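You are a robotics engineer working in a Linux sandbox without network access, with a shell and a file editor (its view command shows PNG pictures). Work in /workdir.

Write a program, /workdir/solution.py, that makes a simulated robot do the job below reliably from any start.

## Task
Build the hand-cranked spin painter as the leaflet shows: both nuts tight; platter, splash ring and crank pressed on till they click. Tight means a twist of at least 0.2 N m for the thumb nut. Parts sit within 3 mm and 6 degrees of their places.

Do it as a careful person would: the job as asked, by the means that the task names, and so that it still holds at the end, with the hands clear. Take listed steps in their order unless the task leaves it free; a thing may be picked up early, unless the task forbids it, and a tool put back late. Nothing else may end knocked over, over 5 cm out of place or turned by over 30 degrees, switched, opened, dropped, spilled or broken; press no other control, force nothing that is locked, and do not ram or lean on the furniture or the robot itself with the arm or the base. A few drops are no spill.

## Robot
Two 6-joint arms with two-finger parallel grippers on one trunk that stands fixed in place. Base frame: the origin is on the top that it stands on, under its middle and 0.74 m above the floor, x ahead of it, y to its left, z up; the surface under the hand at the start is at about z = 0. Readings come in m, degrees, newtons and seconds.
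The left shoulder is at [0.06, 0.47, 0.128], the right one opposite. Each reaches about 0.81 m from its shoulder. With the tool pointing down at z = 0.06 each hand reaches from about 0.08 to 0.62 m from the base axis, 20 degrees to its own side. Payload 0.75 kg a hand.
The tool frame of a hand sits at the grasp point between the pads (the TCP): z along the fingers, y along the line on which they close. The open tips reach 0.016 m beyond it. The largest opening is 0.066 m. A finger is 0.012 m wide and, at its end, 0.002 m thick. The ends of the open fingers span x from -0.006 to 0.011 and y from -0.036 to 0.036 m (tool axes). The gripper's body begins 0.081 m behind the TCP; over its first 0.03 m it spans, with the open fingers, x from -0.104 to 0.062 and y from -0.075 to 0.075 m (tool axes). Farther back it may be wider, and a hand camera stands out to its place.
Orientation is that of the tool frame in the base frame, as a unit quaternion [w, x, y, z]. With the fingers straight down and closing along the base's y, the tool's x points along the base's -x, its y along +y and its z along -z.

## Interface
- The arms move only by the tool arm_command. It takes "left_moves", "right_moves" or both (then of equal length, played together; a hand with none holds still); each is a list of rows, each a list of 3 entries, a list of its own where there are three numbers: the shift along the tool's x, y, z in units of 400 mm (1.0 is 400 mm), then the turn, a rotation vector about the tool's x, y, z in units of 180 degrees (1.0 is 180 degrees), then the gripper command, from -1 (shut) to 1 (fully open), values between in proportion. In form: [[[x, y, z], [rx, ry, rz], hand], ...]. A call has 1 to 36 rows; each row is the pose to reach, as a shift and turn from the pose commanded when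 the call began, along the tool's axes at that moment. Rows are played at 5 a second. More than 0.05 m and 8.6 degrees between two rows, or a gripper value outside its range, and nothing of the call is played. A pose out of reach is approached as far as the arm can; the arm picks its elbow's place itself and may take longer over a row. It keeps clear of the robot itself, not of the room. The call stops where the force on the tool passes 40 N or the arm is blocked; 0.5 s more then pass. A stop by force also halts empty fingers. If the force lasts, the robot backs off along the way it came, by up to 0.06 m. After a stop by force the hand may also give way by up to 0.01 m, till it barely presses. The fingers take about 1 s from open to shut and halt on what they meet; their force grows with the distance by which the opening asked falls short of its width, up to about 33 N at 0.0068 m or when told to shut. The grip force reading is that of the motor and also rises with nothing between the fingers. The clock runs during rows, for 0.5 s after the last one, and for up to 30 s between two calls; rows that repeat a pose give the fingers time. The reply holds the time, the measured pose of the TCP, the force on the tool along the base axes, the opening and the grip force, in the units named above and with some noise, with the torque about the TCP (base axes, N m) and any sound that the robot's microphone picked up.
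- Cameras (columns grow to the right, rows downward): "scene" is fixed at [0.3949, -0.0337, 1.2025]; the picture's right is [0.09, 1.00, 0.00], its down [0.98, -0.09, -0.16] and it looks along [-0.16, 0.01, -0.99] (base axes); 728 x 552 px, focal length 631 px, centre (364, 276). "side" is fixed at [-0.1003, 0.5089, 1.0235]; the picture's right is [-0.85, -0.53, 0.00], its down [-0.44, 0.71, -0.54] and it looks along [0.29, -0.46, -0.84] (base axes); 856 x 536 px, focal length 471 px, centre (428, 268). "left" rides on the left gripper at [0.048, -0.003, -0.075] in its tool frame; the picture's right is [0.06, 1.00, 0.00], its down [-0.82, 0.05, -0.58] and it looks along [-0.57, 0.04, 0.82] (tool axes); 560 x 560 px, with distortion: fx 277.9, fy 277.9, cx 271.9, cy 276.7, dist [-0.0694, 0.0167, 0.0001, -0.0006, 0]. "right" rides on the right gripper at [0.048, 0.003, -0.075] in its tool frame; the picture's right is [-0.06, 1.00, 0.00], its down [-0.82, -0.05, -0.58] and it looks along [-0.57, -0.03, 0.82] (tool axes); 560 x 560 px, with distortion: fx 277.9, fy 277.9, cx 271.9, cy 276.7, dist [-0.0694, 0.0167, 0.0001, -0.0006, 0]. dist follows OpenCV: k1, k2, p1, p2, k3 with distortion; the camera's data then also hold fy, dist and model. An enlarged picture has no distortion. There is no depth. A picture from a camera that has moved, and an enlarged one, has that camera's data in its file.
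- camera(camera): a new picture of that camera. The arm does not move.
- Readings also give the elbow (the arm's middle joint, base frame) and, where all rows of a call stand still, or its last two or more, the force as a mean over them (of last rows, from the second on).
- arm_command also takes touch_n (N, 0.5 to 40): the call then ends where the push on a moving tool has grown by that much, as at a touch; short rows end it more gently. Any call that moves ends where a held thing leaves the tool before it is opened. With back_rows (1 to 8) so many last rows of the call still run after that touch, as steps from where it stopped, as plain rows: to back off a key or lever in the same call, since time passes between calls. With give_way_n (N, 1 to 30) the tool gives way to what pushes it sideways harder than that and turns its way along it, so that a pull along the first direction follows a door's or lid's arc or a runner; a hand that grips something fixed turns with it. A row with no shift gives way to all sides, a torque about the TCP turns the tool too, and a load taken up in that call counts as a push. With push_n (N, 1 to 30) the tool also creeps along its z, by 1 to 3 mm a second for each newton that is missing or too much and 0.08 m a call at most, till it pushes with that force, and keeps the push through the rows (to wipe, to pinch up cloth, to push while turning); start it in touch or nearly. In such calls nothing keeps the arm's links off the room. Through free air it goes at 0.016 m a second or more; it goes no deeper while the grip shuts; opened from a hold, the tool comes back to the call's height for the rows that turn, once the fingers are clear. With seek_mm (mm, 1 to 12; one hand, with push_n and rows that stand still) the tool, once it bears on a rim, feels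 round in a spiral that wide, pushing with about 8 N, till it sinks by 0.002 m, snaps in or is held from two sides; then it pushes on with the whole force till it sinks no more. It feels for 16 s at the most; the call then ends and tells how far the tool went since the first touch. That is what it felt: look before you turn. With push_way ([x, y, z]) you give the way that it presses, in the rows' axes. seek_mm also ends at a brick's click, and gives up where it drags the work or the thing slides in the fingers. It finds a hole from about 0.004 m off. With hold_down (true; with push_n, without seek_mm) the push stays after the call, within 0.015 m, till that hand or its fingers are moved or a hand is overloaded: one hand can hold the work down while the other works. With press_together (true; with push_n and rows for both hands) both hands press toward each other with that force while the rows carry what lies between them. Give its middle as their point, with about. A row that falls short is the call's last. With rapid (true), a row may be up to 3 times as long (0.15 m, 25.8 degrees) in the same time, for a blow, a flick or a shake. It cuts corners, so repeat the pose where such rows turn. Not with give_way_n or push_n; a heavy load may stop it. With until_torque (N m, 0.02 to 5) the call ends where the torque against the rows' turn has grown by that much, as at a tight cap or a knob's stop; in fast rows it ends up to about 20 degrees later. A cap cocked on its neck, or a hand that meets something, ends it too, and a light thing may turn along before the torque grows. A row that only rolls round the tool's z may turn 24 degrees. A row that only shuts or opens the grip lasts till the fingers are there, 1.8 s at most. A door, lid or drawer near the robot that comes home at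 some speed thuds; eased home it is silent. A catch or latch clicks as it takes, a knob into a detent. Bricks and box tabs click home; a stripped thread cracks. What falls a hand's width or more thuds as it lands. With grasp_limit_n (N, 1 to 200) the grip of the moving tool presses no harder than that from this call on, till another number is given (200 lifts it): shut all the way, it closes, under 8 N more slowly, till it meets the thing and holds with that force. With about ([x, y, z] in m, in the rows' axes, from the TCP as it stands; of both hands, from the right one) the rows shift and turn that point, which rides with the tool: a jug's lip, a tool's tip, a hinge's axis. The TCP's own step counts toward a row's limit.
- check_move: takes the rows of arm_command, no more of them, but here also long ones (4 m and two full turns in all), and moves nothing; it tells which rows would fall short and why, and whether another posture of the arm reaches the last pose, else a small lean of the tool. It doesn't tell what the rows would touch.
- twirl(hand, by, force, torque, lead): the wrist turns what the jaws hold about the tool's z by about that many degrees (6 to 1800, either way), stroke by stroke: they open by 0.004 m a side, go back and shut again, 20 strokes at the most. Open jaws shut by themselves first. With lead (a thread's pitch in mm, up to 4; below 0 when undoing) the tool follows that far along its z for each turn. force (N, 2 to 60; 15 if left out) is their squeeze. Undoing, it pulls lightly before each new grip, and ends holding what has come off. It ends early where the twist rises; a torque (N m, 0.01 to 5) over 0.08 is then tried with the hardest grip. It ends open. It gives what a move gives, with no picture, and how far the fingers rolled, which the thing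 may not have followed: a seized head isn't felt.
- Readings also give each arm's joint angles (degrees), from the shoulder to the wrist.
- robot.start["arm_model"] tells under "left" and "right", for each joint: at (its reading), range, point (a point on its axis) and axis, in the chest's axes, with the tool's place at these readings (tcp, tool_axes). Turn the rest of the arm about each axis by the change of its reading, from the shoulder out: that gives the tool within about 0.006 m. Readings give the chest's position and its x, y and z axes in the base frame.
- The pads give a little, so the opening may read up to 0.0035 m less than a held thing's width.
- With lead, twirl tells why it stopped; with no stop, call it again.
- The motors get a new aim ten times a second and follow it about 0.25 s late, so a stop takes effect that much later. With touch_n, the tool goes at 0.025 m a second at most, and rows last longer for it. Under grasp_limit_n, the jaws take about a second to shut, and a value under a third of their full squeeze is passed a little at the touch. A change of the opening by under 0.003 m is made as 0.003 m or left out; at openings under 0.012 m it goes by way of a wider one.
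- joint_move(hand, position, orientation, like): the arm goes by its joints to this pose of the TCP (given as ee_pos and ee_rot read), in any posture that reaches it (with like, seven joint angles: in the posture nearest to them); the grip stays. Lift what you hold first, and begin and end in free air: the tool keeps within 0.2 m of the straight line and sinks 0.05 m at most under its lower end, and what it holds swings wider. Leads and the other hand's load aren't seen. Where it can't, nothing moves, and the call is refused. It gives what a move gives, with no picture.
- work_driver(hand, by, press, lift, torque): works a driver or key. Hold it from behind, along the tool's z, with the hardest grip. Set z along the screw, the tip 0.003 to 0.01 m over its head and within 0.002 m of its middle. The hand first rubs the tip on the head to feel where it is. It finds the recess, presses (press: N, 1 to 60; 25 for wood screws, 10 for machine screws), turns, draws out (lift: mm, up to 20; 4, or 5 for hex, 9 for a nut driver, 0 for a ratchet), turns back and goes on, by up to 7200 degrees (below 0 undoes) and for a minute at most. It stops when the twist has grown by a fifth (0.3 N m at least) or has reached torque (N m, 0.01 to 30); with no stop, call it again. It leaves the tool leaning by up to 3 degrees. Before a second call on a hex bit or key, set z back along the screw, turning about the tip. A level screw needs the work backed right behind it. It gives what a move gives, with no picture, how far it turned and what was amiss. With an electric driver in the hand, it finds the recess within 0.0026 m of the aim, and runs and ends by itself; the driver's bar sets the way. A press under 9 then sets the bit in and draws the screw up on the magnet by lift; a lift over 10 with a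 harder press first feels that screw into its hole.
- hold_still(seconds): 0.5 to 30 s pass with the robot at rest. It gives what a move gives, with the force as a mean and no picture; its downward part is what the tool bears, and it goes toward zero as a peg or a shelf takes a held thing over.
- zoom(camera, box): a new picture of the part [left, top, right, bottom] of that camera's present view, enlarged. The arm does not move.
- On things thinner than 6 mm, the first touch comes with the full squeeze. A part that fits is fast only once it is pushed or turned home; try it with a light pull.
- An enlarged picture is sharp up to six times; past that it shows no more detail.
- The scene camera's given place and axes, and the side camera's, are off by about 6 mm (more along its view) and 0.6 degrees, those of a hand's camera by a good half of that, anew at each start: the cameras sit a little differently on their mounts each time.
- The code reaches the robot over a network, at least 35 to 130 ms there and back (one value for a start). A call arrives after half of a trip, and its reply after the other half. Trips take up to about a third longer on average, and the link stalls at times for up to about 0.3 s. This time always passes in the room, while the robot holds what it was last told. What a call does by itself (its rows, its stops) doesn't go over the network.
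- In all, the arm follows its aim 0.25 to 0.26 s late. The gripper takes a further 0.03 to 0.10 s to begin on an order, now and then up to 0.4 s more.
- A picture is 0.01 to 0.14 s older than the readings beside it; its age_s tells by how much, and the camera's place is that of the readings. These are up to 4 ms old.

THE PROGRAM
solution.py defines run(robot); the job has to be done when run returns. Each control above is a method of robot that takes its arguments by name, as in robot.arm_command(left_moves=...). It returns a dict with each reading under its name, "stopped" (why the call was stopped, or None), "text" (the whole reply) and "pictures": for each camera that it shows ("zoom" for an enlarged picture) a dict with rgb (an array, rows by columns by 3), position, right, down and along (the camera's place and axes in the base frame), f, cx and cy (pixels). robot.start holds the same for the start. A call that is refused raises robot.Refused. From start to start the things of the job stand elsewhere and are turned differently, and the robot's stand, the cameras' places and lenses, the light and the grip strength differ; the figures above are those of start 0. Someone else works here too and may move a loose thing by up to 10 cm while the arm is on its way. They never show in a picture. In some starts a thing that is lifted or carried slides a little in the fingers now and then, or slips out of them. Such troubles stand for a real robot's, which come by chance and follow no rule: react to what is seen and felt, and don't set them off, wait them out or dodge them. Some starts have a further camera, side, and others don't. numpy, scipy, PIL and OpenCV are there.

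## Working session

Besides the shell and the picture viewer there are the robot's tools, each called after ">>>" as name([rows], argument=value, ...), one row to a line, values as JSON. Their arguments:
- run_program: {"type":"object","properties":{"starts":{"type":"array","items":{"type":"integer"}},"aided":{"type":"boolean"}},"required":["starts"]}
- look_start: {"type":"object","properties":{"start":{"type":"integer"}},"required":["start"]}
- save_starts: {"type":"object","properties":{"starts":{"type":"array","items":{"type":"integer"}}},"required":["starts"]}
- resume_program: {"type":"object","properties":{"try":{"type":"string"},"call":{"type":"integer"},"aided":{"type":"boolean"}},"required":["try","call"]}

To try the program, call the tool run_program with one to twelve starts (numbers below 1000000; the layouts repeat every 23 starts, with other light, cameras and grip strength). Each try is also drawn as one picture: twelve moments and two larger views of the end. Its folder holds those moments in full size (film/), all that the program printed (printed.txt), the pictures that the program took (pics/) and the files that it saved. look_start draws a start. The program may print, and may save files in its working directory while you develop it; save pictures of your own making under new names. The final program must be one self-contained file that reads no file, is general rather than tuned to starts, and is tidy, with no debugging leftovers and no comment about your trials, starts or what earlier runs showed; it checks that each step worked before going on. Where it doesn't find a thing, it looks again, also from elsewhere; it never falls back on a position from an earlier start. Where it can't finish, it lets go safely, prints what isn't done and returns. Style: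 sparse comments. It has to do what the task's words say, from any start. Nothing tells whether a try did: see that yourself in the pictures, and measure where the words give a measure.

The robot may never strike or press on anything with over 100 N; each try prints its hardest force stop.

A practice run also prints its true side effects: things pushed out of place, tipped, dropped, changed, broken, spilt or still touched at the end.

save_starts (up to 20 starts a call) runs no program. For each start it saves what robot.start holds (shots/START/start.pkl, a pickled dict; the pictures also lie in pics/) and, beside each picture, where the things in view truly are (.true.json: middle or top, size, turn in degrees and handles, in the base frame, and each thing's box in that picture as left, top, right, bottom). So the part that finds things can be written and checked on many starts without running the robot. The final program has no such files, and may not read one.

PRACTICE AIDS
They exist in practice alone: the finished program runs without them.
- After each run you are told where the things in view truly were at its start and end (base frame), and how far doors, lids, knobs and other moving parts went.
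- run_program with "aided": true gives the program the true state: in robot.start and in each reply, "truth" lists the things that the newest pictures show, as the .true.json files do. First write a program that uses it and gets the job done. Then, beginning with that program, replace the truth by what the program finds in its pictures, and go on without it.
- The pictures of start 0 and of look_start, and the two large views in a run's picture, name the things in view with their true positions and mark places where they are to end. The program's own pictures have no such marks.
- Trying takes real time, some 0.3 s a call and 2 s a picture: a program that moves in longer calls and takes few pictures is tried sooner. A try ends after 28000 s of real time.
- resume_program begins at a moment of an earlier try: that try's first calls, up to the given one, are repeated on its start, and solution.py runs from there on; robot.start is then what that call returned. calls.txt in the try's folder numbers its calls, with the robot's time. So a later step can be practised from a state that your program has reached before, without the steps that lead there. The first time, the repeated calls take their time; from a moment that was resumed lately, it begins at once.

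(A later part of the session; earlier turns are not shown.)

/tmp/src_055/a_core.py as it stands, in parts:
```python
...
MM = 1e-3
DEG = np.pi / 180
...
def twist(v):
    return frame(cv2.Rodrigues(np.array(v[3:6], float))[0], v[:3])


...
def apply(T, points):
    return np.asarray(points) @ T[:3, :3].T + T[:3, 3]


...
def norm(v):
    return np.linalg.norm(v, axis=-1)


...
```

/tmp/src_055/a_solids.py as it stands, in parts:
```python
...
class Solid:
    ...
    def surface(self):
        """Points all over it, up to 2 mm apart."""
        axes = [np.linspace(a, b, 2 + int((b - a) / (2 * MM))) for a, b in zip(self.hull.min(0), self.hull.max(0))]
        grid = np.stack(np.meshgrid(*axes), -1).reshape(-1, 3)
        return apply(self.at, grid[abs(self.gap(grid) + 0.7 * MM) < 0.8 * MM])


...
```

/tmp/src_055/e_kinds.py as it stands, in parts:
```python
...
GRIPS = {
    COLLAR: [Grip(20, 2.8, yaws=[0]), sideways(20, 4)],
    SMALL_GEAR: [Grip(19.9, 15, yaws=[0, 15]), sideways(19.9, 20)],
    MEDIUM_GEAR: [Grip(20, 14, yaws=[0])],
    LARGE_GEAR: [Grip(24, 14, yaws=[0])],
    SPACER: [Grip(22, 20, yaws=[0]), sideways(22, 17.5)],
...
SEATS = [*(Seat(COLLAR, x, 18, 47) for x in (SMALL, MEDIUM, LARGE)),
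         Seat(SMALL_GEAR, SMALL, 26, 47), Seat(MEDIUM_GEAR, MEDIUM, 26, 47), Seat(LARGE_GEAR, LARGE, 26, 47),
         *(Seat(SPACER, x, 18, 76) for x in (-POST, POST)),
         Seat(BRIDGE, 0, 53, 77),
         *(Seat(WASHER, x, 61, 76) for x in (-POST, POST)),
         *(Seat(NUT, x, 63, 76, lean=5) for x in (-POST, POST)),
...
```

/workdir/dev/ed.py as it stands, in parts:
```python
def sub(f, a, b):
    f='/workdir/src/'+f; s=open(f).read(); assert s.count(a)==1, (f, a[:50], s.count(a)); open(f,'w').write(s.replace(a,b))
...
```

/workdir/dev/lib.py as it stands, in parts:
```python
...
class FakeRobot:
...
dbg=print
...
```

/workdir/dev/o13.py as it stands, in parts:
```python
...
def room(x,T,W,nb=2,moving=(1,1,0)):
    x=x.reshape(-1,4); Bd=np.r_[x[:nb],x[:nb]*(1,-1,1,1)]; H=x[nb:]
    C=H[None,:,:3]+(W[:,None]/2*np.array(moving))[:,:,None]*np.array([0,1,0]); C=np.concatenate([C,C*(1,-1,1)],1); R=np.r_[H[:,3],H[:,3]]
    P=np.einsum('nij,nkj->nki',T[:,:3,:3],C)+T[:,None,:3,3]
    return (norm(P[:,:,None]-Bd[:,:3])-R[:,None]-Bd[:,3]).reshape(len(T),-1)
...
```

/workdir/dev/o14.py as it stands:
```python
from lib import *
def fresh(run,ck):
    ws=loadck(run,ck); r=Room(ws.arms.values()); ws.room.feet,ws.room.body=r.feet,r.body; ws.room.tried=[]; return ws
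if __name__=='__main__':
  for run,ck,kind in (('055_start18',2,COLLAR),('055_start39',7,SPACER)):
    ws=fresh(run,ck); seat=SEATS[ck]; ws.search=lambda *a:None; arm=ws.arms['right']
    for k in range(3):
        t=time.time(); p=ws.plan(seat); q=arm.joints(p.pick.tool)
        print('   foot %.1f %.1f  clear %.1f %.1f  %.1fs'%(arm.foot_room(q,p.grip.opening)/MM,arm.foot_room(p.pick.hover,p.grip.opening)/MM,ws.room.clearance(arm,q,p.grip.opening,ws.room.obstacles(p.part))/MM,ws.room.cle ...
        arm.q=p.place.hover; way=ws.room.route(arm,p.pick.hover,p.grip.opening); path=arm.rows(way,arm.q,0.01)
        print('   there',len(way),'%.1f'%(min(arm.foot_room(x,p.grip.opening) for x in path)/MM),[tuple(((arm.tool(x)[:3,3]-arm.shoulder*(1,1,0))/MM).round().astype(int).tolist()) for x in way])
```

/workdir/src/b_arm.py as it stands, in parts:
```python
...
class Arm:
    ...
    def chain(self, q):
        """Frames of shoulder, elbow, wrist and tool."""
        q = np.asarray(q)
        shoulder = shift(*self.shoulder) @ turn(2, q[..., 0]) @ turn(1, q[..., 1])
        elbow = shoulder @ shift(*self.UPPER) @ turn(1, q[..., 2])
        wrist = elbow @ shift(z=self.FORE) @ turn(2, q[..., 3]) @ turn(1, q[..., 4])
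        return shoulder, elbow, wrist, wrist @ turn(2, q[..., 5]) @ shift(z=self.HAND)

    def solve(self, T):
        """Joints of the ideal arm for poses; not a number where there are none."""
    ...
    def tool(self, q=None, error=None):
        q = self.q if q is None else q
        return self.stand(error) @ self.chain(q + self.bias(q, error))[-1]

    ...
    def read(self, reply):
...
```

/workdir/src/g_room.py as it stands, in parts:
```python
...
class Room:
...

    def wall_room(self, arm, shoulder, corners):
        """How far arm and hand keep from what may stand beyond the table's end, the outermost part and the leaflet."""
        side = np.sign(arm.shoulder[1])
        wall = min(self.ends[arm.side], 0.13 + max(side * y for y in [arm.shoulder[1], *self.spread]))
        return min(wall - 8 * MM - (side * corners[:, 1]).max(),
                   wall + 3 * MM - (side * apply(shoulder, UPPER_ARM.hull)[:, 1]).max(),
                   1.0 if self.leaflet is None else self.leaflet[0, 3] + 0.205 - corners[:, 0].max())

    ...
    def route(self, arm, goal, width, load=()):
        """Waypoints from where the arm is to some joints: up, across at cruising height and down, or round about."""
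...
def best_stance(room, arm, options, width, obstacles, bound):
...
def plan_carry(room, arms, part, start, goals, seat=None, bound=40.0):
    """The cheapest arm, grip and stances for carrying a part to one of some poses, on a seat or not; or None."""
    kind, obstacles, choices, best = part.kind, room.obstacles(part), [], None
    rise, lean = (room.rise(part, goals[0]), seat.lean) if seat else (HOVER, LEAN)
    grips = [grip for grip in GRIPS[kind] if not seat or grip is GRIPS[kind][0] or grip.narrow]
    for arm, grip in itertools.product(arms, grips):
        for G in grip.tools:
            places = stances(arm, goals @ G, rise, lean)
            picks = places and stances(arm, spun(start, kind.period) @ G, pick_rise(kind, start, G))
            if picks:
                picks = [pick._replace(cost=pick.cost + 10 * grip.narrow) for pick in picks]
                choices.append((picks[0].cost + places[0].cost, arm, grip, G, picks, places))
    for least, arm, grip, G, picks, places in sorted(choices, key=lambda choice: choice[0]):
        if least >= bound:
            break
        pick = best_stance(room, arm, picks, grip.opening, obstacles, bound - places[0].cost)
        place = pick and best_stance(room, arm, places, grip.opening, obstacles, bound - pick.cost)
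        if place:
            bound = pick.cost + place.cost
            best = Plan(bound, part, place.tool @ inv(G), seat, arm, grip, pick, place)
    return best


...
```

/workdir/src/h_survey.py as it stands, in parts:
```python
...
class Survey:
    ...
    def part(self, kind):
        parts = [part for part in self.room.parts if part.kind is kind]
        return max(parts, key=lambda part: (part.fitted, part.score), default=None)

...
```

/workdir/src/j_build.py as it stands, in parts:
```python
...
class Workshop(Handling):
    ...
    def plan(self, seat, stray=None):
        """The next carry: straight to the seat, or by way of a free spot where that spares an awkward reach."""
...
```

```bash
cd /workdir/dev; export PYTHONPATH=.:$PYTHONPATH; sed -i 's/ws.room.feet,ws.room.body=r.feet,r.body;/ws.room.feet,ws.room.body=r.feet,r.body; ws.room.ends=getattr(ws.room,"ends",None) or {"left":0.8,"right":{5:.684,7:.784,9:.684,12:.784,14:.784,15:.684,16:.884,17:.684,18:.784,19:.736,22:.684}.get(int(run.split("start")[1])%23,0.582)};/' o14.py; cat > o20.py <<'EOF'
from o14 import *
run='055_start20'; ws=fresh(run,9); ws.search=lambda *a:None
p=ws.plan(SEATS[9]); a=p.arm; print((p.place.hover/DEG).round(1),a.tool(p.place.hover)[:3,3]/MM)
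log=FakeRobot('/workdir/runs/'+run).log
a.read(log[624][2]); way=ws.room.route(a,p.place.hover,p.grip.opening); print([(q/DEG).round(1) for q in way],[a.tool(q)[:3,3]/MM for q in way])
print(log[625][2]['text'][-700:])
rows=log[625][1]['right_moves']; T0=a.chain(a.aim)[-1]
for r in rows[-6:]:
    T=T0@twist(np.r_[np.array(r[0])*0.4,np.array(r[1])*np.pi]); print(T[:3,3]/MM,(a.solve(T)/DEG).round(1))
EOF
python o20.py
```

```text
plan washer [500.6 -92.9 13.0 | 0.0 tilt 0.0] direct right 13.2 5.4 7.7 [ 43.  34.  85. -13.  32.  25.] [70. 53. 39. -0. 57.  1.]
[70.1 53.8 31.3 -0.3 64.7  1.1] [294.65 163.61 114.04]
[array([70.1, 53.8, 31.3, -0.3, 64.7,  1.1])] [array([294.65, 163.61, 114.04])]
ft_torque: [-0.06, -0.01, -0.05]
left_grip_width: 0.0656
left_grasp_force: 0.1
left_joint angles: [9.1, -9.4, 0.0, 98.4, 2.0, 93.1, 6.6]
left_elbow: [0.07, 0.468, 0.4339]
right_ee_pos: [0.2915, 0.1592, 0.0802]
right_ee_rot: [0.197, -0.549, 0.801, 0.14]
right_force: [-2.3, -4.5, 0.0]
right_ft_torque: [0.06, 0.02, -0.07]
right_grip_width: 0.0356
right_grasp_force: 0.0
right_joint angles: [69.8, 53.7, 0.0, 36.4, 0.0, 62.0, 0.9]
right_elbow: [0.1561, -0.21, 0.257]
right joints allow a turn about the tool's z of: [170.0, -170.0]
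chest position: [0.0001, -0.0001, 0.1279]
chest axes: [[1.0, 0.0, 0.0], [0.0, 1.0, 0.0], [0.0, 0.0, 1.0]]
hardest press of base, trunk or arm so far: 44 N
stops so far: 3
[331.37 103.91 205.29] [64.8 41.6 35.6 -0.4 73.2  2.2]
[307.32 128.23 198.48] [67.6 44.4 32.3 -0.3 72.3  1.6]
[281.28 150.89 191.36] [70.5 47.2 28.9 -0.3 71.4  1. ]
[285.99 156.8  168.53] [70.3 49.1 29.6 -0.3 69.1  1. ]
[290.44 161.83 145.41] [70.  51.1 30.3 -0.3 66.8  0.9]
[294.62 165.97 122.04] [69.8 53.  31.  -0.3 64.6  0.9]
```

```bash
cd /workdir/dev; export PYTHONPATH=.:$PYTHONPATH; grep -v " fit " ../runs/055_start21/dbg.txt | grep -n "" | sed -n '1,400p' | cut -d: -f2- | awk '($1>=66 && $1<=86)||($1>=196 && $1<=208)||($1>=232&&$1<=243)||($1>=268&&$1<=282)' | cut -c1-190
```

```text
  69 bridge plate [131.1 128.5 0.0 | 87.4 tilt 0.0] 1.47
  69 base [284.8 28.1 0.0 | -97.0 tilt 0.0] 1.21
  69 splash ring [441.1 280.7 0.0 | 0.0 tilt 0.0] 1.44
  69 splash tub [252.2 285.1 0.0 | 0.0 tilt 0.0] 1.41
  69 washer rest [478.5 -126.9 0.0 | -94.3 tilt 0.0] 1.39
  69 small blank canvas [423.4 431.3 0.0 | 44.6 tilt 0.0] 1.43
  69 platter [268.6 441.1 0.0 | 29.4 tilt 0.0] 1.39
  69 large gear [370.7 -308.3 0.0 | 1.5 tilt 0.0] 1.23
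  69 washer [476.6 -152.8 13.0 | 0.0 tilt 0.0] 1.48
  69 long spacer [249.6 -205.5 0.0 | 0.0 tilt 0.0] 1.45
  69 washer [480.4 -100.9 13.0 | 0.0 tilt 0.0] 1.39
  69 thumb nut [453.8 180.4 0.0 | -7.6 tilt 0.0] 1.36
  69 thumb nut [480.8 40.1 0.0 | -6.4 tilt 0.0] 1.3
  69 crank [622.3 -374.9 12.0 | 134.0 tilt 90.0] 1.0
  69 long spacer [130.1 -309.3 0.0 | 0.0 tilt 0.0] 1.33
  69 medium gear [385.1 -451.4 0.0 | 7.4 tilt 0.0] 0.94
  69 axle collar [164.6 94.6 0.0 | 0.0 tilt 0.0] 1.18
  69 axle collar [554.2 -396.4 0.0 | 0.0 tilt 0.0] 1.01
  69 small gear [299.9 -431.0 0.0 | 5.1 tilt 0.0] 0.88
  69 axle collar [63.1 -291.4 0.0 | 0.0 tilt 0.0] 0.95
  69 platter [-2.6 -38.4 0.0 | 9.4 tilt 0.0] 0.67
  69 small blank canvas [-83.2 -173.7 0.0 | 47.2 tilt 0.0] 0.61
  69 ==== seat 0 axle collar real 181 clock 97.0
  71 orient [0.   0.06] ['(0.63 -0.94 0.00 | 0.00 0.00 0.09)', '(1.11 -3.13 0.00 | 0.00 0.00 -0.02)']
  73 orient [0.48 0.16] ['(0.05 -0.91 0.00 | 0.00 0.00 -0.04)', '(-0.94 -8.73 0.00 | 0.00 0.00 -0.06)']
  73 plan axle collar [164.6 94.6 0.0 | 0.0 tilt 0.0] direct left 1.2 1.2 0.0 [-74.  18. 108.  -2.  53.  18.] [-58.  25.  92.  -3.  63.  -4.]
  76 sight (0.04 0.15 0.00 | 0.00 0.00 -0.00) 0.76
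  78 inspect axle collar [164.4 94.9 0.0 | 0.0 tilt 0.0] 0.81 1.00 
  79    approach [ 1.75 -1.05 16.56] [-1.1  2.5  1.6]
  80    approach [ 2.13 -2.91 11.59] [-1.6 -0.6  2.1]
  81    approach [ 1.3  -0.28  6.51] [ 0.  -1.3  1.2]
  82    approach [ 1.48 -0.38  5.5 ] [-0.8  4.6  8.8]
  83    approach [ 1.48 -0.38  5.5 ] [-0.3  7.6 10.2]
  83 TROUBLE the hand met something on its way down 
 196 inspect axle collar [164.5 94.7 0.0 | 0.0 tilt 0.0] 0.82 1.00 
 197    approach [ 1.75 -0.19 17.2 ] [ 0.1 -0.7  1.4]
 198    approach [ 2.09 -0.98  9.74] [ 0.4 -0.2  1.9]
 199    approach [ 1.65 -0.31  5.84] [-0.3  2.7  3.3]
 200    approach [ 1.68 -0.41  5.78] [-0.5  4.9  7.5]
 201    approach [ 1.98 -1.67  5.68] [-0.2  8.7  8.2]
 202    approach [ 1.85 -1.74  5.8 ] [1.9 3.5 2.5]
 203    approach [ 1.77 -1.72  5.79] [ 4.2 -2.9  3.9]
 204    approach [ 1.74 -1.73  5.83] [ 4.4 -2.4  7.6]
 205    approach [ 1.71 -1.74  5.89] [ 4.3 -3.2  8.2]
 206    approach [ 1.73 -1.72  6.02] [ 4.5 -2.4 11.1]
 206 TROUBLE the hand met something on its way down 
 232    approach [-0.65  2.3  10.24] [0.7 6.7 0.9]
 233    approach [-0.37  2.02  7.66] [1.  7.4 0. ]
 234    approach [-0.69  0.76  4.59] [ 1.3 10.1  0. ]
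 235    approach [-0.67  0.77  4.63] [-0.3 10.7  2.1]
 236    approach [-0.71  0.76  4.63] [0.8 8.4 4.1]
 237    approach [-0.7   0.84  4.55] [0.5 8.7 4.4]
 238    approach [-0.69  0.85  4.56] [1.3 8.3 5.6]
 239    approach [-0.67  0.81  4.62] [-0.1  8.2  6.9]
 240    approach [-0.7   0.84  4.6 ] [0.6 5.8 7.6]
 241    approach [-0.6   0.86  4.58] [-0.5  5.5  9.7]
 241 TROUBLE the hand met something on its way down 
 268    approach [ 0.56 -0.85  6.35] [ 0.3 -0.1  1.8]
 269    approach [ 0.51 -0.48  4.04] [-0.4  0.   1.2]
 270    approach [ 0.45 -0.53  1.74] [-0.4 -1.   2.3]
 271    approach [ 0.41 -0.49 -0.13] [ 0.2 -0.1  2.5]
 272 grasp width 0.018 0.02 33.1
 274 feel axle collar (-0.19 -0.66 0.54 | 1.10 -0.63 0.01) 0.66 width 0.018
 274    carry (111.87 -130.26 42.46 | -1.12 1.39 -97.15)
 276 feel axle collar (0.07 0.02 -0.04 | -0.09 0.21 0.00) 0.74 width 0.018
 276    carry (-0.88 1.06 -6.46 | 0.18 0.43 -0.00)
 278    approach [-0.29 -0.46 12.17] [ 4.2 -8.5  0. ]
 279    approach [-0.19 -1.8   8.05] [ 3.  -6.   1.5]
 280    approach [-0.74 -1.19  4.67] [ 3.7 -7.2  0.3]
 281    approach [-1.12 -0.3   1.98] [ 2.8 -7.6  0.8]
 282    approach [-0.14  0.08 -0.23] [ 2.5 -7.4  0.8]
```

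```bash
cd /workdir/dev; export PYTHONPATH=.:$PYTHONPATH; cat /tmp/v2.py; grep -n "plan axle" ../runs/055_start21/dbg.txt | cut -c1-200; grep -n "^2[0-9][0-9] .*\(zoom\|camera\)" ../runs/055_start21/calls.txt | tail -25 | tr '\n' ' '; python /tmp/v2.py 055_start21 76 78 196; cat ../src/e_kinds.py
```

```text
import sys
exec(open('/workdir/dev/lib.py').read())
# v2.py RUN call call ... : plain pictures of these calls
run=sys.argv[1]; d='/workdir/runs/'+run; log=pickle.load(open(d+'/log.pkl','rb'))[1]; files=picfiles(d)
calls=[i+1 for i,(n,_,_) in enumerate(log) if n in('camera','zoom')]; files=files[len(files)-len(calls):]
ims=[]
for c in map(int,sys.argv[2:]):
    k=min(range(len(calls)),key=lambda k:abs(calls[k]-c)); im=np.array(Image.open(files[k]).convert('RGB'))
    s=520/max(im.shape[:2]); im=cv2.resize(im,None,fx=s,fy=s,interpolation=cv2.INTER_AREA); pad=np.zeros((520,520,3),np.uint8); pad[:im.shape[0],:im.shape[1]]=im
    ims.append(label(pad,'%d %s'%(calls[k],log[calls[k]-1][1]['camera'])))
mont(ims,'/workdir/v/f.png',min(3,len(ims)))
102:  73 plan axle collar [164.6 94.6 0.0 | 0.0 tilt 0.0] direct left 1.2 1.2 0.0 [-74.  18. 108.  -2.  53.  18.] [-58.  25.  92.  -3.  63.  -4.]
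125: 104 plan axle collar [554.3 -396.4 0.0 | 0.0 tilt 0.0] direct right 1.5 0.4 1.1 [ 9. 30. 88. -1. 50.  6.] [67. 51. 47.  1. 71. -4.]
206: 150 plan axle collar [63.0 -291.3 0.0 | 0.0 tilt 0.0] direct right 1.2 0.4 0.7 [ 90.  -9. 146.   1.  52.  -4.] [62. 45. 56. 11. 75. 93.]
254: 190 plan axle collar [164.4 94.9 0.0 | 0.0 tilt 0.0] direct left 1.2 1.2 0.0 [-74.  18. 108.  -2.  53.  18.] [-66.  46.  54.  -2.  79. -42.]
273: 225 plan axle collar [164.5 94.7 0.0 | 0.0 tilt 0.0] direct right 1.8 1.8 0.0 [ 80.  54.  43.   1.  82. -14.] [63. 31. 81.  1. 66.  7.]
312: 260 plan axle collar [164.8 94.3 0.9 | 0.0 tilt 0.9] direct left 1.6 1.5 0.0 [-73.  18. 108.  -2.  55. -72.] [-66.  47.  54.  -2.  79.  33.]
247:247 358.4 s camera 248:248 358.6 s zoom 249:249 358.7 s zoom 250:250 358.8 s zoom 251:251 359.0 s zoom 252:252 359.2 s zoom 253:253 359.4 s zoom 254:254 359.5 s zoom 255:255 359.7 s zoom 256:256 359.8 s zoom 257:257 360.0 s zoom 258:258 360.1 s zoom 259:259 360.2 s zoom 260:260 360.4 s zoom 262:262 386.4 s camera 263:263 386.6 s zoom 265:265 391.0 s zoom 274:274 399.8 s zoom 276:276 404.3 s zoom 277:277 404.5 s camera 285:285 410.7 s zoom 287:287 411.7 s zoom 288:288 411.9 s camera 294:294 416.4 s zoom 298:298 425.5 s zoom 

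# ---------------------------------------------------------------- the kit

SMALL, MEDIUM, LARGE, POST = -58.8, -13.5, 66.8, 145.0
ON_FACE, ON_RIM, ON_HEAD = (0, 0), (90, 0), (180, 0)


def lying(height, slope=0.0, side=1):
    return shift(z=height * MM) @ turn(1, slope * DEG) @ turn(0, side * np.pi / 2)


class Kind:
    """A sort of part: z up from its underside, x along it. It looks alike every `period` degrees.

    `rests` are the poses in which it is laid out, `falls` those (tilt, spin) in which it may end on the table.
    """

    def __init__(self, name, paints, solids, period=0, rests=(), coloured=None, falls=()):
        self.name, self.paints, self.solids, self.period = name, paints.split(), solids, period * DEG
        self.coloured = solids[:coloured]
        points = hull(self.coloured)
        self.coloured_hull = points[ConvexHull(points).vertices]
        self.rests = list(rests) or [np.eye(4)]
        self.hull = hull(solids)
        self.height, self.radius = self.hull[:, 2].max(), norm(self.hull[:, :2]).max()
        self.falls = [self.toppled(*fall) for fall in falls]
        self.surface = np.concatenate([solid.surface() for solid in solids])
        self.middle = self.surface.mean(0)

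    def toppled(self, tilt, spin):
        T = turn(1, tilt * DEG) @ turn(2, spin * DEG)
        return shift(z=-apply(T, self.hull)[:, 2].min()) @ T

    def perched(self, T):
        """Whether a part at this pose must be lying on something other than the table or its own rest."""
        return not any(abs(T[2, 3] - rest[2, 3]) < 3 * MM and abs(tilt_of(T) - tilt_of(rest)) < 6 * DEG
                       for rest in self.rests + self.falls)


def gear(count, *steps):
    heights = [10] + [top for _, top in steps]
    return [Round(1.25 * count + 2.3, 0, 10, count=count)] + [
        Round(radius, low, top, bevel=1) for (radius, top), low in zip(steps, heights)]


BASE = Kind("base", "brown", [Block((-165, -62.3, 0), (165, 62.3, 16.5))]
            + [Round(3, 18, 47, bevel=1, x=x) for x in (SMALL, MEDIUM, LARGE)]
            + [Round(4, 18, 76, bevel=1, x=x) for x in (-POST, POST)], 360, coloured=1)
COLLAR = Kind("axle collar", "white", [Round(10, 0, 8, bore=3.35)], falls=[ON_RIM])
SMALL_GEAR = Kind("small gear", "blue", gear(12, (9.95, 26), (5.9, 50), (4, 60)), 30, falls=[(105, 0)])
MEDIUM_GEAR = Kind("medium gear", "red", gear(24, (10, 26)), 15)
LARGE_GEAR = Kind("large gear", "yellow", gear(40, (12, 26), (7, 40), (4, 52)), 9)
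SPACER = Kind("long spacer", "black", [Round(11, 0, 35, bore=4.45)], falls=[ON_RIM])
BRIDGE = Kind("bridge plate", "white", [Block((-163, -24, 0), (163, 24, 8), [(-POST, 4.7), (POST, 4.7), (LARGE, 7.7)]),
                                        Round(12, 8, 17, bore=6.6, x=SMALL)], 360, [shift(z=12 * MM), np.eye(4)], 1)
WASHER = Kind("washer", "white", [Round(12, 0, 2, bore=4.35)], 0, [shift(z=13 * MM)], falls=[ON_FACE])
NUT = Kind("thumb nut", "brass bronze", [
    Round(13.1, 4.3, 13.3).showing((polygon(13, 12, 15), 4.3), (polygon(13, 12, 15), 13.3), (circle(4.3), 13.3)),
    Round(8, 0, 4.3).showing((circle(8), 0.3), (circle(4.3), 0.3))], 30, coloured=1, falls=[ON_RIM, ON_HEAD])
TUB = Kind("splash tub", "pink", [Round(62, 0, 56, bore=58.85), Round(58.85, 0, 4, bore=15), Round(15.7, 4, 11, bore=12.55)])
PLATTER = Kind("platter", "black sheen", [
    Round(39.4, 12, 14.8).showing((polygon(39.4, 20), 14.5), (polygon(38.4, 20), 15.8)),
    Block((-16.4, -16.4, 15.8), (16.4, 16.4, 25)).showing(
        (polygon(16.4, 4, 45), 15.8), (polygon(16.4, 4, 45), 25), (polygon(15.3, 4, 45), 26.7)),
    Round(8, 0, 12)], 90, coloured=2, falls=[(21, spin) for spin in (0, 22, 45, 68)])
CANVAS = Kind("small blank canvas", "cream", [Block((-24.9, -24.9, 0), (24.9, 24.9, 17.4))], 90, falls=[ON_RIM])
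RING = Kind("splash ring", "white", [
    Round(66.1, 0, 9.2, bore=46.2).showing((circle(66.1), 9.2), (circle(46.2), 6.2)),
    Round(49.4, 9.2, 22.4, bore=46.2).showing((circle(49.4), 22.4), (circle(46.2), 22.4))])
CRANK = Kind("crank", "green", [Round(12, 0, 14, bore=4.15), Block((10, -6.3, 0), (45.8, 6.3, 7)),
                                Round(8, 7, 33.4, bevel=1.8, x=38)], 360,
             [lying(12, 6), lying(12, 6, -1), np.eye(4)], 2)
WASHER_REST = Kind("washer rest", "brown", [Block((-45, -16, 0), (45, 16, 5))]
                   + [Block((x - 5, -16, 5), (x + 5, 16, 13)) for x in (-26, 26)], 180)
BRIDGE_REST = Kind("bridge rest", "brown", [Block((-94, -8, 0), (94, 8, 4))]
                   + [Block((x - 6, -22, 0), (x + 6, 22, 12)) for x in (-100, 100)], 180)
LEAFLET = placed([Block((0, -210, 0), (0.5, 210, 305))], turn(1, 30 * DEG))


class Grip:
    """Where the fingertips pinch a part (mm), and the part's width there.

    With a roll they come from its side. With `squares`, closing them turns the part's faces onto the pads.
    A `narrow` grip opens them barely wider than the part, for a cramped place.
    """

    def __init__(self, width, z, x=0.0, y=0.0, yaws=(0, 180), force=200, rolls=(0,), pitch=60, squares=False, narrow=False):
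        self.width, self.force, self.opening = width * MM, force, min((width + (5 if narrow else 12)) * MM, Arm.OPEN)
        self.height, self.squares, self.narrow = z * MM, squares, narrow
        self.tools = [shift(x * MM, y * MM, z * MM) @ turn(0, roll * DEG) @ turn(2, yaw * DEG)
                      @ tool_pose((4 * MM * np.sin(lean), 0, 5 * MM * abs(np.sin(lean))), 0, lean) @ inv(PINCH)
                      for roll in rolls for yaw in yaws for lean in np.arange(-pitch, pitch + 1, 10) * DEG]

    def fits(self, width):
        return max(self.width - 4.5 * MM, 0.8 * MM) < width < self.width + 3 * MM


def sideways(width, z, x=0.0, up=1):
    """A grip across a round part that lies on its side."""
    return Grip(width, z, x=x, y=-4 * up, yaws=[90, -90], rolls=[-90 * up], pitch=20)


GRIPS = {
    COLLAR: [Grip(20, 2.8, yaws=[0]), sideways(20, 4)],
    SMALL_GEAR: [Grip(19.9, 15, yaws=[0, 15]), sideways(19.9, 20)],
    MEDIUM_GEAR: [Grip(20, 14, yaws=[0])],
    LARGE_GEAR: [Grip(24, 14, yaws=[0])],
    SPACER: [Grip(22, 20, yaws=[0]), sideways(22, 17.5)],
    BRIDGE: [Grip(48, 1.5, pitch=40), Grip(48, 4, pitch=40, narrow=True)],
    WASHER: [Grip(24, -2.5, yaws=[0])],
    NUT: [Grip(26, 2.5, x=-3.5, yaws=[0], pitch=0), Grip(26, 3, yaws=[0]), Grip(26, 10.5, yaws=[0], rolls=[180]),
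          sideways(26, 8)],
    TUB: [Grip(31.4, 5.5, yaws=[0], pitch=10), Grip(31.4, 5.5, yaws=[0], pitch=30, narrow=True)],
    PLATTER: [Grip(33.4, 17.5, yaws=[0]), Grip(33.4, 17.5, yaws=[0], rolls=[-17, 17], pitch=30, squares=True)],
    CANVAS: [Grip(49.8, 5, yaws=[0], force=12)],
    RING: [Grip(3.2, 11, y=47.8, pitch=50)],
    CRANK: [Grip(24, 5), Grip(16, 22, x=38, yaws=[90, -90]), sideways(16, 22, 38), sideways(16, 22, 38, -1),
            *(Grip(14, 7, y=-5 * up, rolls=np.array([-90, -75, -105]) * up, pitch=40, squares=True) for up in (1, -1))],
}


class Seat:
    """A part's place on the base (mm): where it ends, at what height it meets its host, and how far off it may be then.

    `lean` is how far the hand may lean there, in degrees.
    """

    def __init__(self, kind, x, z, mouth, host=BASE, play=1.1, lean=62, yaw=0, period=None):
        self.kind, self.host, self.depth, self.play, self.lean = kind, host, (mouth - z) * MM, play * MM, lean * DEG
        self.at, self.period = flat(x * MM, 0, z * MM, yaw * DEG), period * DEG if period else kind.period


SEATS = [*(Seat(COLLAR, x, 18, 47) for x in (SMALL, MEDIUM, LARGE)),
         Seat(SMALL_GEAR, SMALL, 26, 47), Seat(MEDIUM_GEAR, MEDIUM, 26, 47), Seat(LARGE_GEAR, LARGE, 26, 47),
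         *(Seat(SPACER, x, 18, 76) for x in (-POST, POST)),
         Seat(BRIDGE, 0, 53, 77),
         *(Seat(WASHER, x, 61, 76) for x in (-POST, POST)),
         *(Seat(NUT, x, 63, 76, lean=5) for x in (-POST, POST)),
         Seat(TUB, SMALL, 61, 70, BRIDGE, play=0.65), Seat(PLATTER, SMALL, 75.7, 86, SMALL_GEAR, lean=15),
         Seat(CANVAS, SMALL, 91, 102.5, PLATTER), Seat(RING, SMALL, 111, 117, TUB, lean=15, yaw=90, period=180),
         Seat(CRANK, LARGE, 66, 78, LARGE_GEAR, lean=15)]
KIT = collections.Counter([BASE, *(seat.kind for seat in SEATS)])
STACKS = {WASHER: WASHER_REST, BRIDGE: BRIDGE_REST}
TWO_FACED = COLLAR, SPACER, WASHER, CANVAS
MESHES = {MEDIUM_GEAR: SMALL_GEAR, LARGE_GEAR: MEDIUM_GEAR}
```

View /workdir/v/f.png

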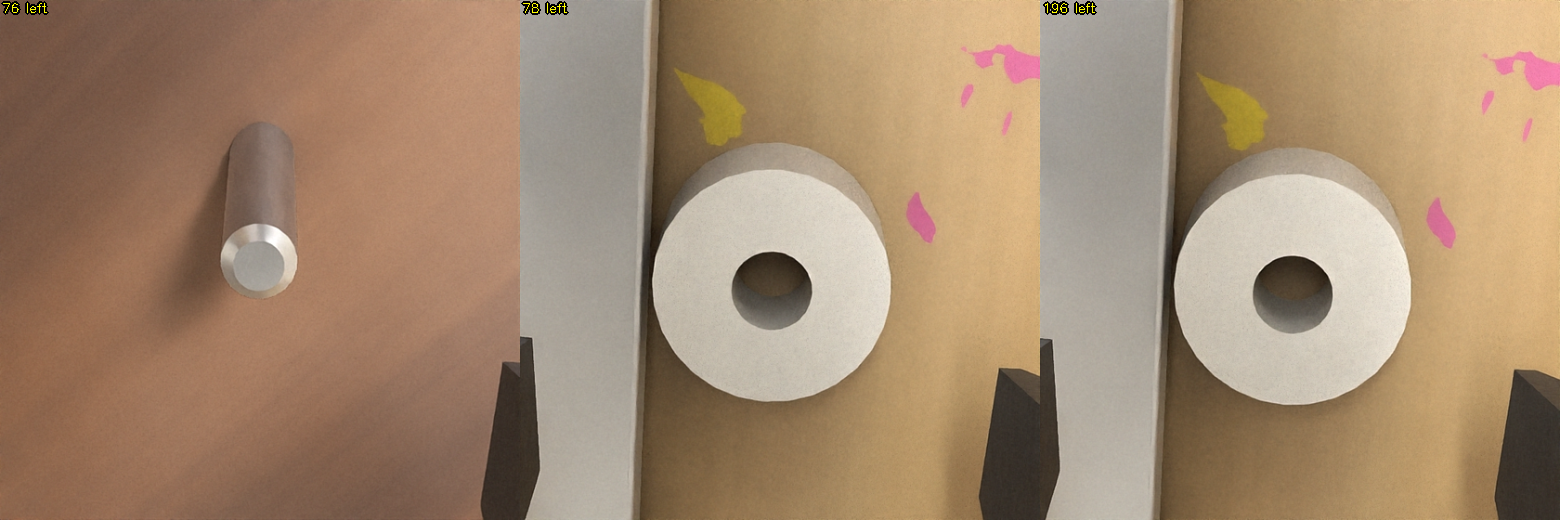

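```bash
cd /workdir; cat src/a_solids.py
```

```text
# ---------------------------------------------------------------- solids

def circle(radius, n=None):
    a = np.linspace(0, 2 * np.pi, (n or int(np.clip(3 * radius, 20, 96))) + 1)
    return radius * np.c_[np.cos(a), np.sin(a)]


def polygon(radius, sides, phase=0.0):
    """A regular outline with its flats at this radius, in pieces of about 2 mm."""
    a = np.linspace(0, 2 * np.pi, sides + 1) + phase * DEG
    corners = radius / np.cos(np.pi / sides) * np.c_[np.cos(a), np.sin(a)]
    pieces = int(norm(corners[1] - corners[0]) / 2.3)
    return np.concatenate([np.linspace(p, q, pieces, False) for p, q in zip(corners, corners[1:])] + [corners[:1]])


def loop(outline, z):
    points = np.c_[outline, np.full(len(outline), z)]
    return np.stack([points[:-1], points[1:]], 1)


def line(a, b, n):
    points = np.linspace(a, b, n + 1)
    return np.stack([points[:-1], points[1:]], 1)


def teeth(count, tip):
    """Flanks of a gear's teeth, the first tooth along x."""
    widths = (1.2, 1.4, 1.2, 0.5) if count < 20 else (2.0, 1.75, 1.3, 0.6)
    flank = np.c_[tip - np.array([4.6, 3.2, 1.7, 0.1]), widths]
    tooth = np.concatenate([loop(flank, 0), loop(flank * (1, -1), 0), loop([[tip, -0.4], [tip, 0.4]], 0)])
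    return np.concatenate([apply(turn(2, 2 * np.pi * k / count), tooth) for k in range(count)])


class Solid:
    """A piece of a shape: its edges, what it hides and how far points are from it."""

    SKIN = 0.2 * MM
    at = np.eye(4)

    def moved(self, T):
        other = copy.copy(self)
        other.at = T @ self.at
        return other

    def edges(self, eye):
        return apply(self.at, self.own_edges(apply(inv(self.at), eye)))

    def own_edges(self, eye):
        return self.lines

    def showing(self, *loops):
        """The same solid, with only these outlines (mm), each at its height, for edges."""
        self.lines = np.concatenate([loop(outline, z) for outline, z in loops]) * MM
        return self

    def hides(self, points, eye):
        back = inv(self.at)
        start = apply(back, points)
        return self.crosses(start, apply(back, eye) - start)

    def distance(self, points):
        return self.gap(apply(inv(self.at), points))

    def surface(self):
        """Points all over it, up to 2 mm apart."""
        axes = [np.linspace(a, b, 2 + int((b - a) / (2 * MM))) for a, b in zip(self.hull.min(0), self.hull.max(0))]
        grid = np.stack(np.meshgrid(*axes), -1).reshape(-1, 3)
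        return apply(self.at, grid[abs(self.gap(grid) + 0.7 * MM) < 0.8 * MM])


class Round(Solid):
    """A cylinder about z, in mm; it may be bored, bevelled at the top, or toothed."""

    def __init__(self, radius, low, high, bore=0.0, bevel=0.0, x=0.0, count=0):
        self.at, self.toothed = shift(x * MM), count > 0
        self.radius, self.low, self.high, self.bore, self.bevel = np.array([radius, low, high, bore, bevel]) * MM
        if count:
            lines = [teeth(count, radius) + (0, 0, high)]
        else:
            lines = [loop(circle(radius), z) for z in (low, high - bevel)]
        if bevel:
            lines.append(loop(circle(radius - bevel), high))
        if bore:
            lines += [loop(circle(bore), z) for z in (low, high)]
        self.lines = np.concatenate(lines) * MM
        self.core = np.concatenate([loop(circle(bore + (radius - bore) * k, 12), low + (high - low) * h)[:, 0]
                                    for k, h in ((0.4, 0.9), (0.65, 0.5))]) * MM
        self.hull = np.concatenate([loop(circle(radius), z)[::2, 0] for z in
                                    np.linspace(low, high, 2 + int((high - low) / 12))]) * MM

    def own_edges(self, eye):
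        away = norm(eye[:2])
        if self.toothed or self.high - self.low < 5 * MM or away < 1.5 * self.radius:
            return self.lines
        n = 1 + int((self.high - self.low) / (1.5 * MM))
        sides = [self.radius * np.array([np.cos(a), np.sin(a)])
                 for a in np.arctan2(eye[1], eye[0]) + np.array([-1, 1]) * np.arccos(self.radius / away)]
        return np.concatenate([self.lines] + [line([*p, self.low], [*p, self.high - self.bevel], n) for p in sides])

    def crosses(self, start, way):
        ends = np.array([[self.low + self.SKIN], [self.high - self.bevel - self.SKIN]])
        t = np.sort(np.clip((ends - start[:, 2]) / (way[:, 2] + 1e-12), 0, 1), 0)
        p, d = start[:, :2], way[:, :2]
        nearest = np.clip(-(p * d).sum(1) / ((d * d).sum(1) + 1e-12), t[0], t[1])
        r = norm(p + d * np.stack([nearest, t[0], t[1]])[..., None])
        outer = self.radius - (5.5 * MM if self.toothed else self.SKIN)
        return (t[1] > t[0]) & (r[0] < outer) & (r[1:].max(0) > self.bore + self.SKIN)

    def gap(self, points):
        r, z = norm(points[..., :2]), points[..., 2]
        across = np.maximum(r - self.radius, self.bore - r) if self.bore else r - self.radius
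        along = np.maximum(self.low - z, z - self.high)
        return np.hypot(across.clip(0), along.clip(0)) + np.maximum(across, along).clip(max=0)


class Convex(Solid):
    """The hull of some corners, in mm."""

    def __init__(self, corners):
        self.hull = np.array(corners) * MM
        self.planes = np.unique(ConvexHull(self.hull).equations.round(7), axis=0)

    def crosses(self, start, way):
        slope = way @ self.planes[:, :3].T + 1e-12
        t = -(start @ self.planes[:, :3].T + self.planes[:, 3] + self.SKIN) / slope
        return np.where(slope < 0, t, 0).max(1).clip(0) < np.where(slope > 0, t, 1).min(1).clip(max=1)

    def gap(self, points):
        beyond = points @ self.planes[:, :3].T + self.planes[:, 3]
        return beyond.max(-1)


class Block(Convex):
    """A box between two corners, in mm, with round holes (x, radius) along its middle."""

    def __init__(self, low, high, holes=()):
        corners = np.array(list(itertools.product(*zip(low, high))), float)
        super().__init__(corners)
        self.lines = np.concatenate(
            [line(a, b, int(np.clip(norm(a - b) / 2.5, 3, 40))) for a, b in itertools.combinations(corners, 2)
             if np.count_nonzero(a - b) == 1] +
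            [loop(circle(r) + (x, 0), high[2]) for x, r in holes]) * MM
        shares = np.array(list(itertools.product(np.linspace(0.1, 0.9, 8), (0.2, 0.5, 0.8), [0.8])))
        self.core = (corners[0] + (corners[-1] - corners[0]) * shares) * MM
        self.hull = self.lines[::2, 0]


def box(low, high):
    return Convex(list(itertools.product(*zip(low, high))))


def placed(solids, T):
    return [solid.moved(T) for solid in solids]


def hull(solids):
    return np.concatenate([apply(solid.at, solid.hull) for solid in solids])


def in_sight(picture, points, solids):
    seen = picture.inside(picture.project(points)) & ((points - picture.eye) @ picture.T[:3, 2] > 0.02)
    for solid in solids:
        if seen.any():
            seen[seen] = ~solid.hides(points[seen], picture.eye)
    return seen
```

```bash
cd /workdir/dev; export PYTHONPATH=.:$PYTHONPATH; cat > /tmp/p.py <<'EOF'
from ed import *
sub('g_room.py','''    def wall_room(self''','''    def faces(self, part, T):
        """More obstacles, set closely: the faces of what stands round a part at T and higher than its underside."""
        points = np.concatenate([apply(other.T, other.kind.surface[::3]) for other in self.parts if other is not part])
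        points = points[(norm(points - T[:3, 3]) < 0.06) & (points[:, 2] > apply(T, part.kind.hull)[:, 2].min() + 2 * MM)]
        return np.c_[points, np.full(len(points), -MM)]

    def wall_room(self''')
sub('g_room.py','''    grips = [grip for grip in GRIPS[kind] if not seat''','''    crowd = np.r_[obstacles, room.faces(part, start)]
    grips = [grip for grip in GRIPS[kind] if not seat''')
sub('g_room.py','pick = best_stance(room, arm, picks, grip.opening, obstacles,','pick = best_stance(room, arm, picks, grip.opening, crowd,')
EOF
python /tmp/p.py; cat > o21.py <<'EOF'
from o14 import *
from multiprocessing import Pool
import io, contextlib
def one(run):
    out=[]
    for ck in range(18):
        if not glob.glob(f'/workdir/runs/{run}/ck_{ck}_*.pkl'): continue
        ws=fresh(run,ck); ws.search=lambda *a:None; ws.examine=lambda *a:None
        sp=np.array(ws.room.spread)
        t=time.time()
        try:
            with contextlib.redirect_stdout(io.StringIO()): p=ws.plan(SEATS[ck])
            out.append('%d:%s%s%.0f'%(ck,p.arm.side[0],'' if p.seat else '*',p.cost)+('(%.0fs)'%(time.time()-t) if time.time()-t>6 else ''))
        except Failed as e: out.append('%d:FAIL'%ck)
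    old=[l.split() for l in open(f'/workdir/runs/{run}/dbg.txt') if ' plan ' in l or '==== seat' in l]; o=[]
    for a,b in zip(old,old[1:]):
        if a[1]=='====' and b[1]=='plan':
            k=[i for i,w in enumerate(b) if w in('left','right')][0]; o.append('%s:%s%s%.0f'%(a[3],b[k][0],'' if 'direct' in b else '*',float(b[k+1])))
    return run+'\n  new '+' '.join(out)+'\n  old '+' '.join(o)
with Pool(2) as p:
    for r in p.imap(one,sys.argv[1:]): print(r,flush=True)
EOF
time python o21.py 055_start18 055_start19 055_start20 055_start21 055_start22 055_start39 054_start12 054_start13 054_start14 054_start15 054_start17
```

```text
055_start18
  new 0:r0 1:r0 2:r9
  old 0:r0 1:r0
055_start19
  new 0:r0 1:r0 2:r0 3:r0 4:r0 5:r0 6:r0 7:r1 8:r0 9:r5 10:r5 11:r1 12:l*3 13:l2 14:l3 15:l2 16:l1 17:r*21
  old 0:r0 1:r0 2:r0 3:r0 4:r0 5:r0 6:r0 7:r1 8:r0 9:r5 10:r5 11:r1 12:l*4 13:l2 14:l*4 15:l2 16:l1 17:r*21
055_start20
  new 0:l0 1:r0 2:r0 3:r2 4:r1 5:r0 6:l1 7:r0 8:l1 9:r13 10:r5 11:l1 12:l*5 13:l0 14:l0 15:l1 16:l1 17:r*20
  old 0:l0 1:r0 2:r0 3:r2 4:r0 5:r0 6:l0 7:r0 8:l1 9:r13 10:r5 11:l1 12:l*5 13:l0 14:l0 15:l1 16:l1 17:r*20
055_start21
  new 0:r2 1:r1 2:l2 3:r2 4:r1 5:r0 6:r*0 7:r4 8:l1 9:r15 10:r5 11:l1 12:l*3 13:l0 14:l0 15:l1 16:l1 17:r*21(13s)
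  old 0:l1 1:r1 2:l1 3:r2 4:r1 5:r0 6:r*0 7:r4 8:l2 9:r15 10:r5 11:l1 12:l*3 13:l0 14:l0 15:l1 16:l1 17:r*21
055_start22
  new 0:r0 1:r16 2:r0 3:r14 4:r0 5:r0 6:r0 7:r1 8:r1 9:r5 10:r5 11:r2 12:r*5 13:l*0 14:l*0 15:l*1 16:l*1 17:r*20(11s)
  old 0:r0 1:r16 2:r1 3:r17 4:r0 5:r0 6:r0 7:r0 8:r1 9:r5 10:r5 11:r2 12:r*5 13:l*0 14:l*0 15:l*1 16:l*1 17:r*22
055_start39
  new 0:r0 1:r0 2:r1 3:r0 4:r0 5:r0 6:r0 7:r6
  old 0:r0 1:r0 2:r0 3:r0 4:r0 5:r0 6:r0 7:r6
054_start12
  new 0:r0 1:r0 2:r1 3:r0 4:r0 5:r0 6:r0 7:r4 8:r1
  old 0:r0 1:r0 2:r1 3:r0 4:r0 5:r0 6:r0 7:r4 8:r1
054_start13
  new 0:l0 1:r0 2:r0 3:r2 4:r0 5:r0 6:r*0 7:r0 8:l0 9:r13 10:r5 11:l1 12:l*5 13:l0 14:l0 15:l1 16:l1 17:r*20
  old 0:l0 1:r0 2:r0 3:r2 4:r0 5:r0 6:r*0 7:r0 8:l0 9:r13 10:r5 11:l1 12:l*5 13:l0 14:l0 15:l1 16:l1 17:r*20
054_start14
  new 0:r0 1:r0 2:r4 3:r7 4:r1 5:r0 6:r0 7:r0 8:r0 9:r4 10:r6 11:r1 12:r2 13:r2 14:l*0 15:l*1 16:l*1 17:r*22
  old 0:r0 1:r0 2:r4 3:r7 4:r1 5:r0 6:r0 7:r0 8:r0 9:r4 10:r6 11:r1 12:r2 13:r2 14:l*0 15:l*1 16:l*1 17:r*22
054_start15
  new 0:r0 1:r0 2:r0 3:r1 4:r0 5:r0 6:r1 7:r1 8:r0 9:r5 10:r5 11:l2 12:r*6 13:l1 14:l1 15:l1 16:l1 17:r*23
  old 0:r0 1:r0 2:r0 3:r1 4:r0 5:r0 6:r1 7:r1 8:r0 9:r6 10:r5 11:l2 12:r*6 13:l1 14:l1 15:l1 16:l1 17:r*23
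054_start17
  new 0:r0 1:r0 2:r0 3:r0 4:r0 5:r0 6:r1 7:r4 8:r1 9:r5 10:r5 11:r*2 12:r*5 13:l2 14:l1 15:l1 16:l1 17:r*24
  old 0:r0 1:r0 2:r0 3:r0 4:r0 5:r0 6:r2 7:r4 8:r1 9:r4 10:r5 11:r*2 12:r*5 13:l4 14:l1 15:l1 16:l1 17:r*24
real	0m44.122s
user	1m25.567s
sys	0m0.149s
```

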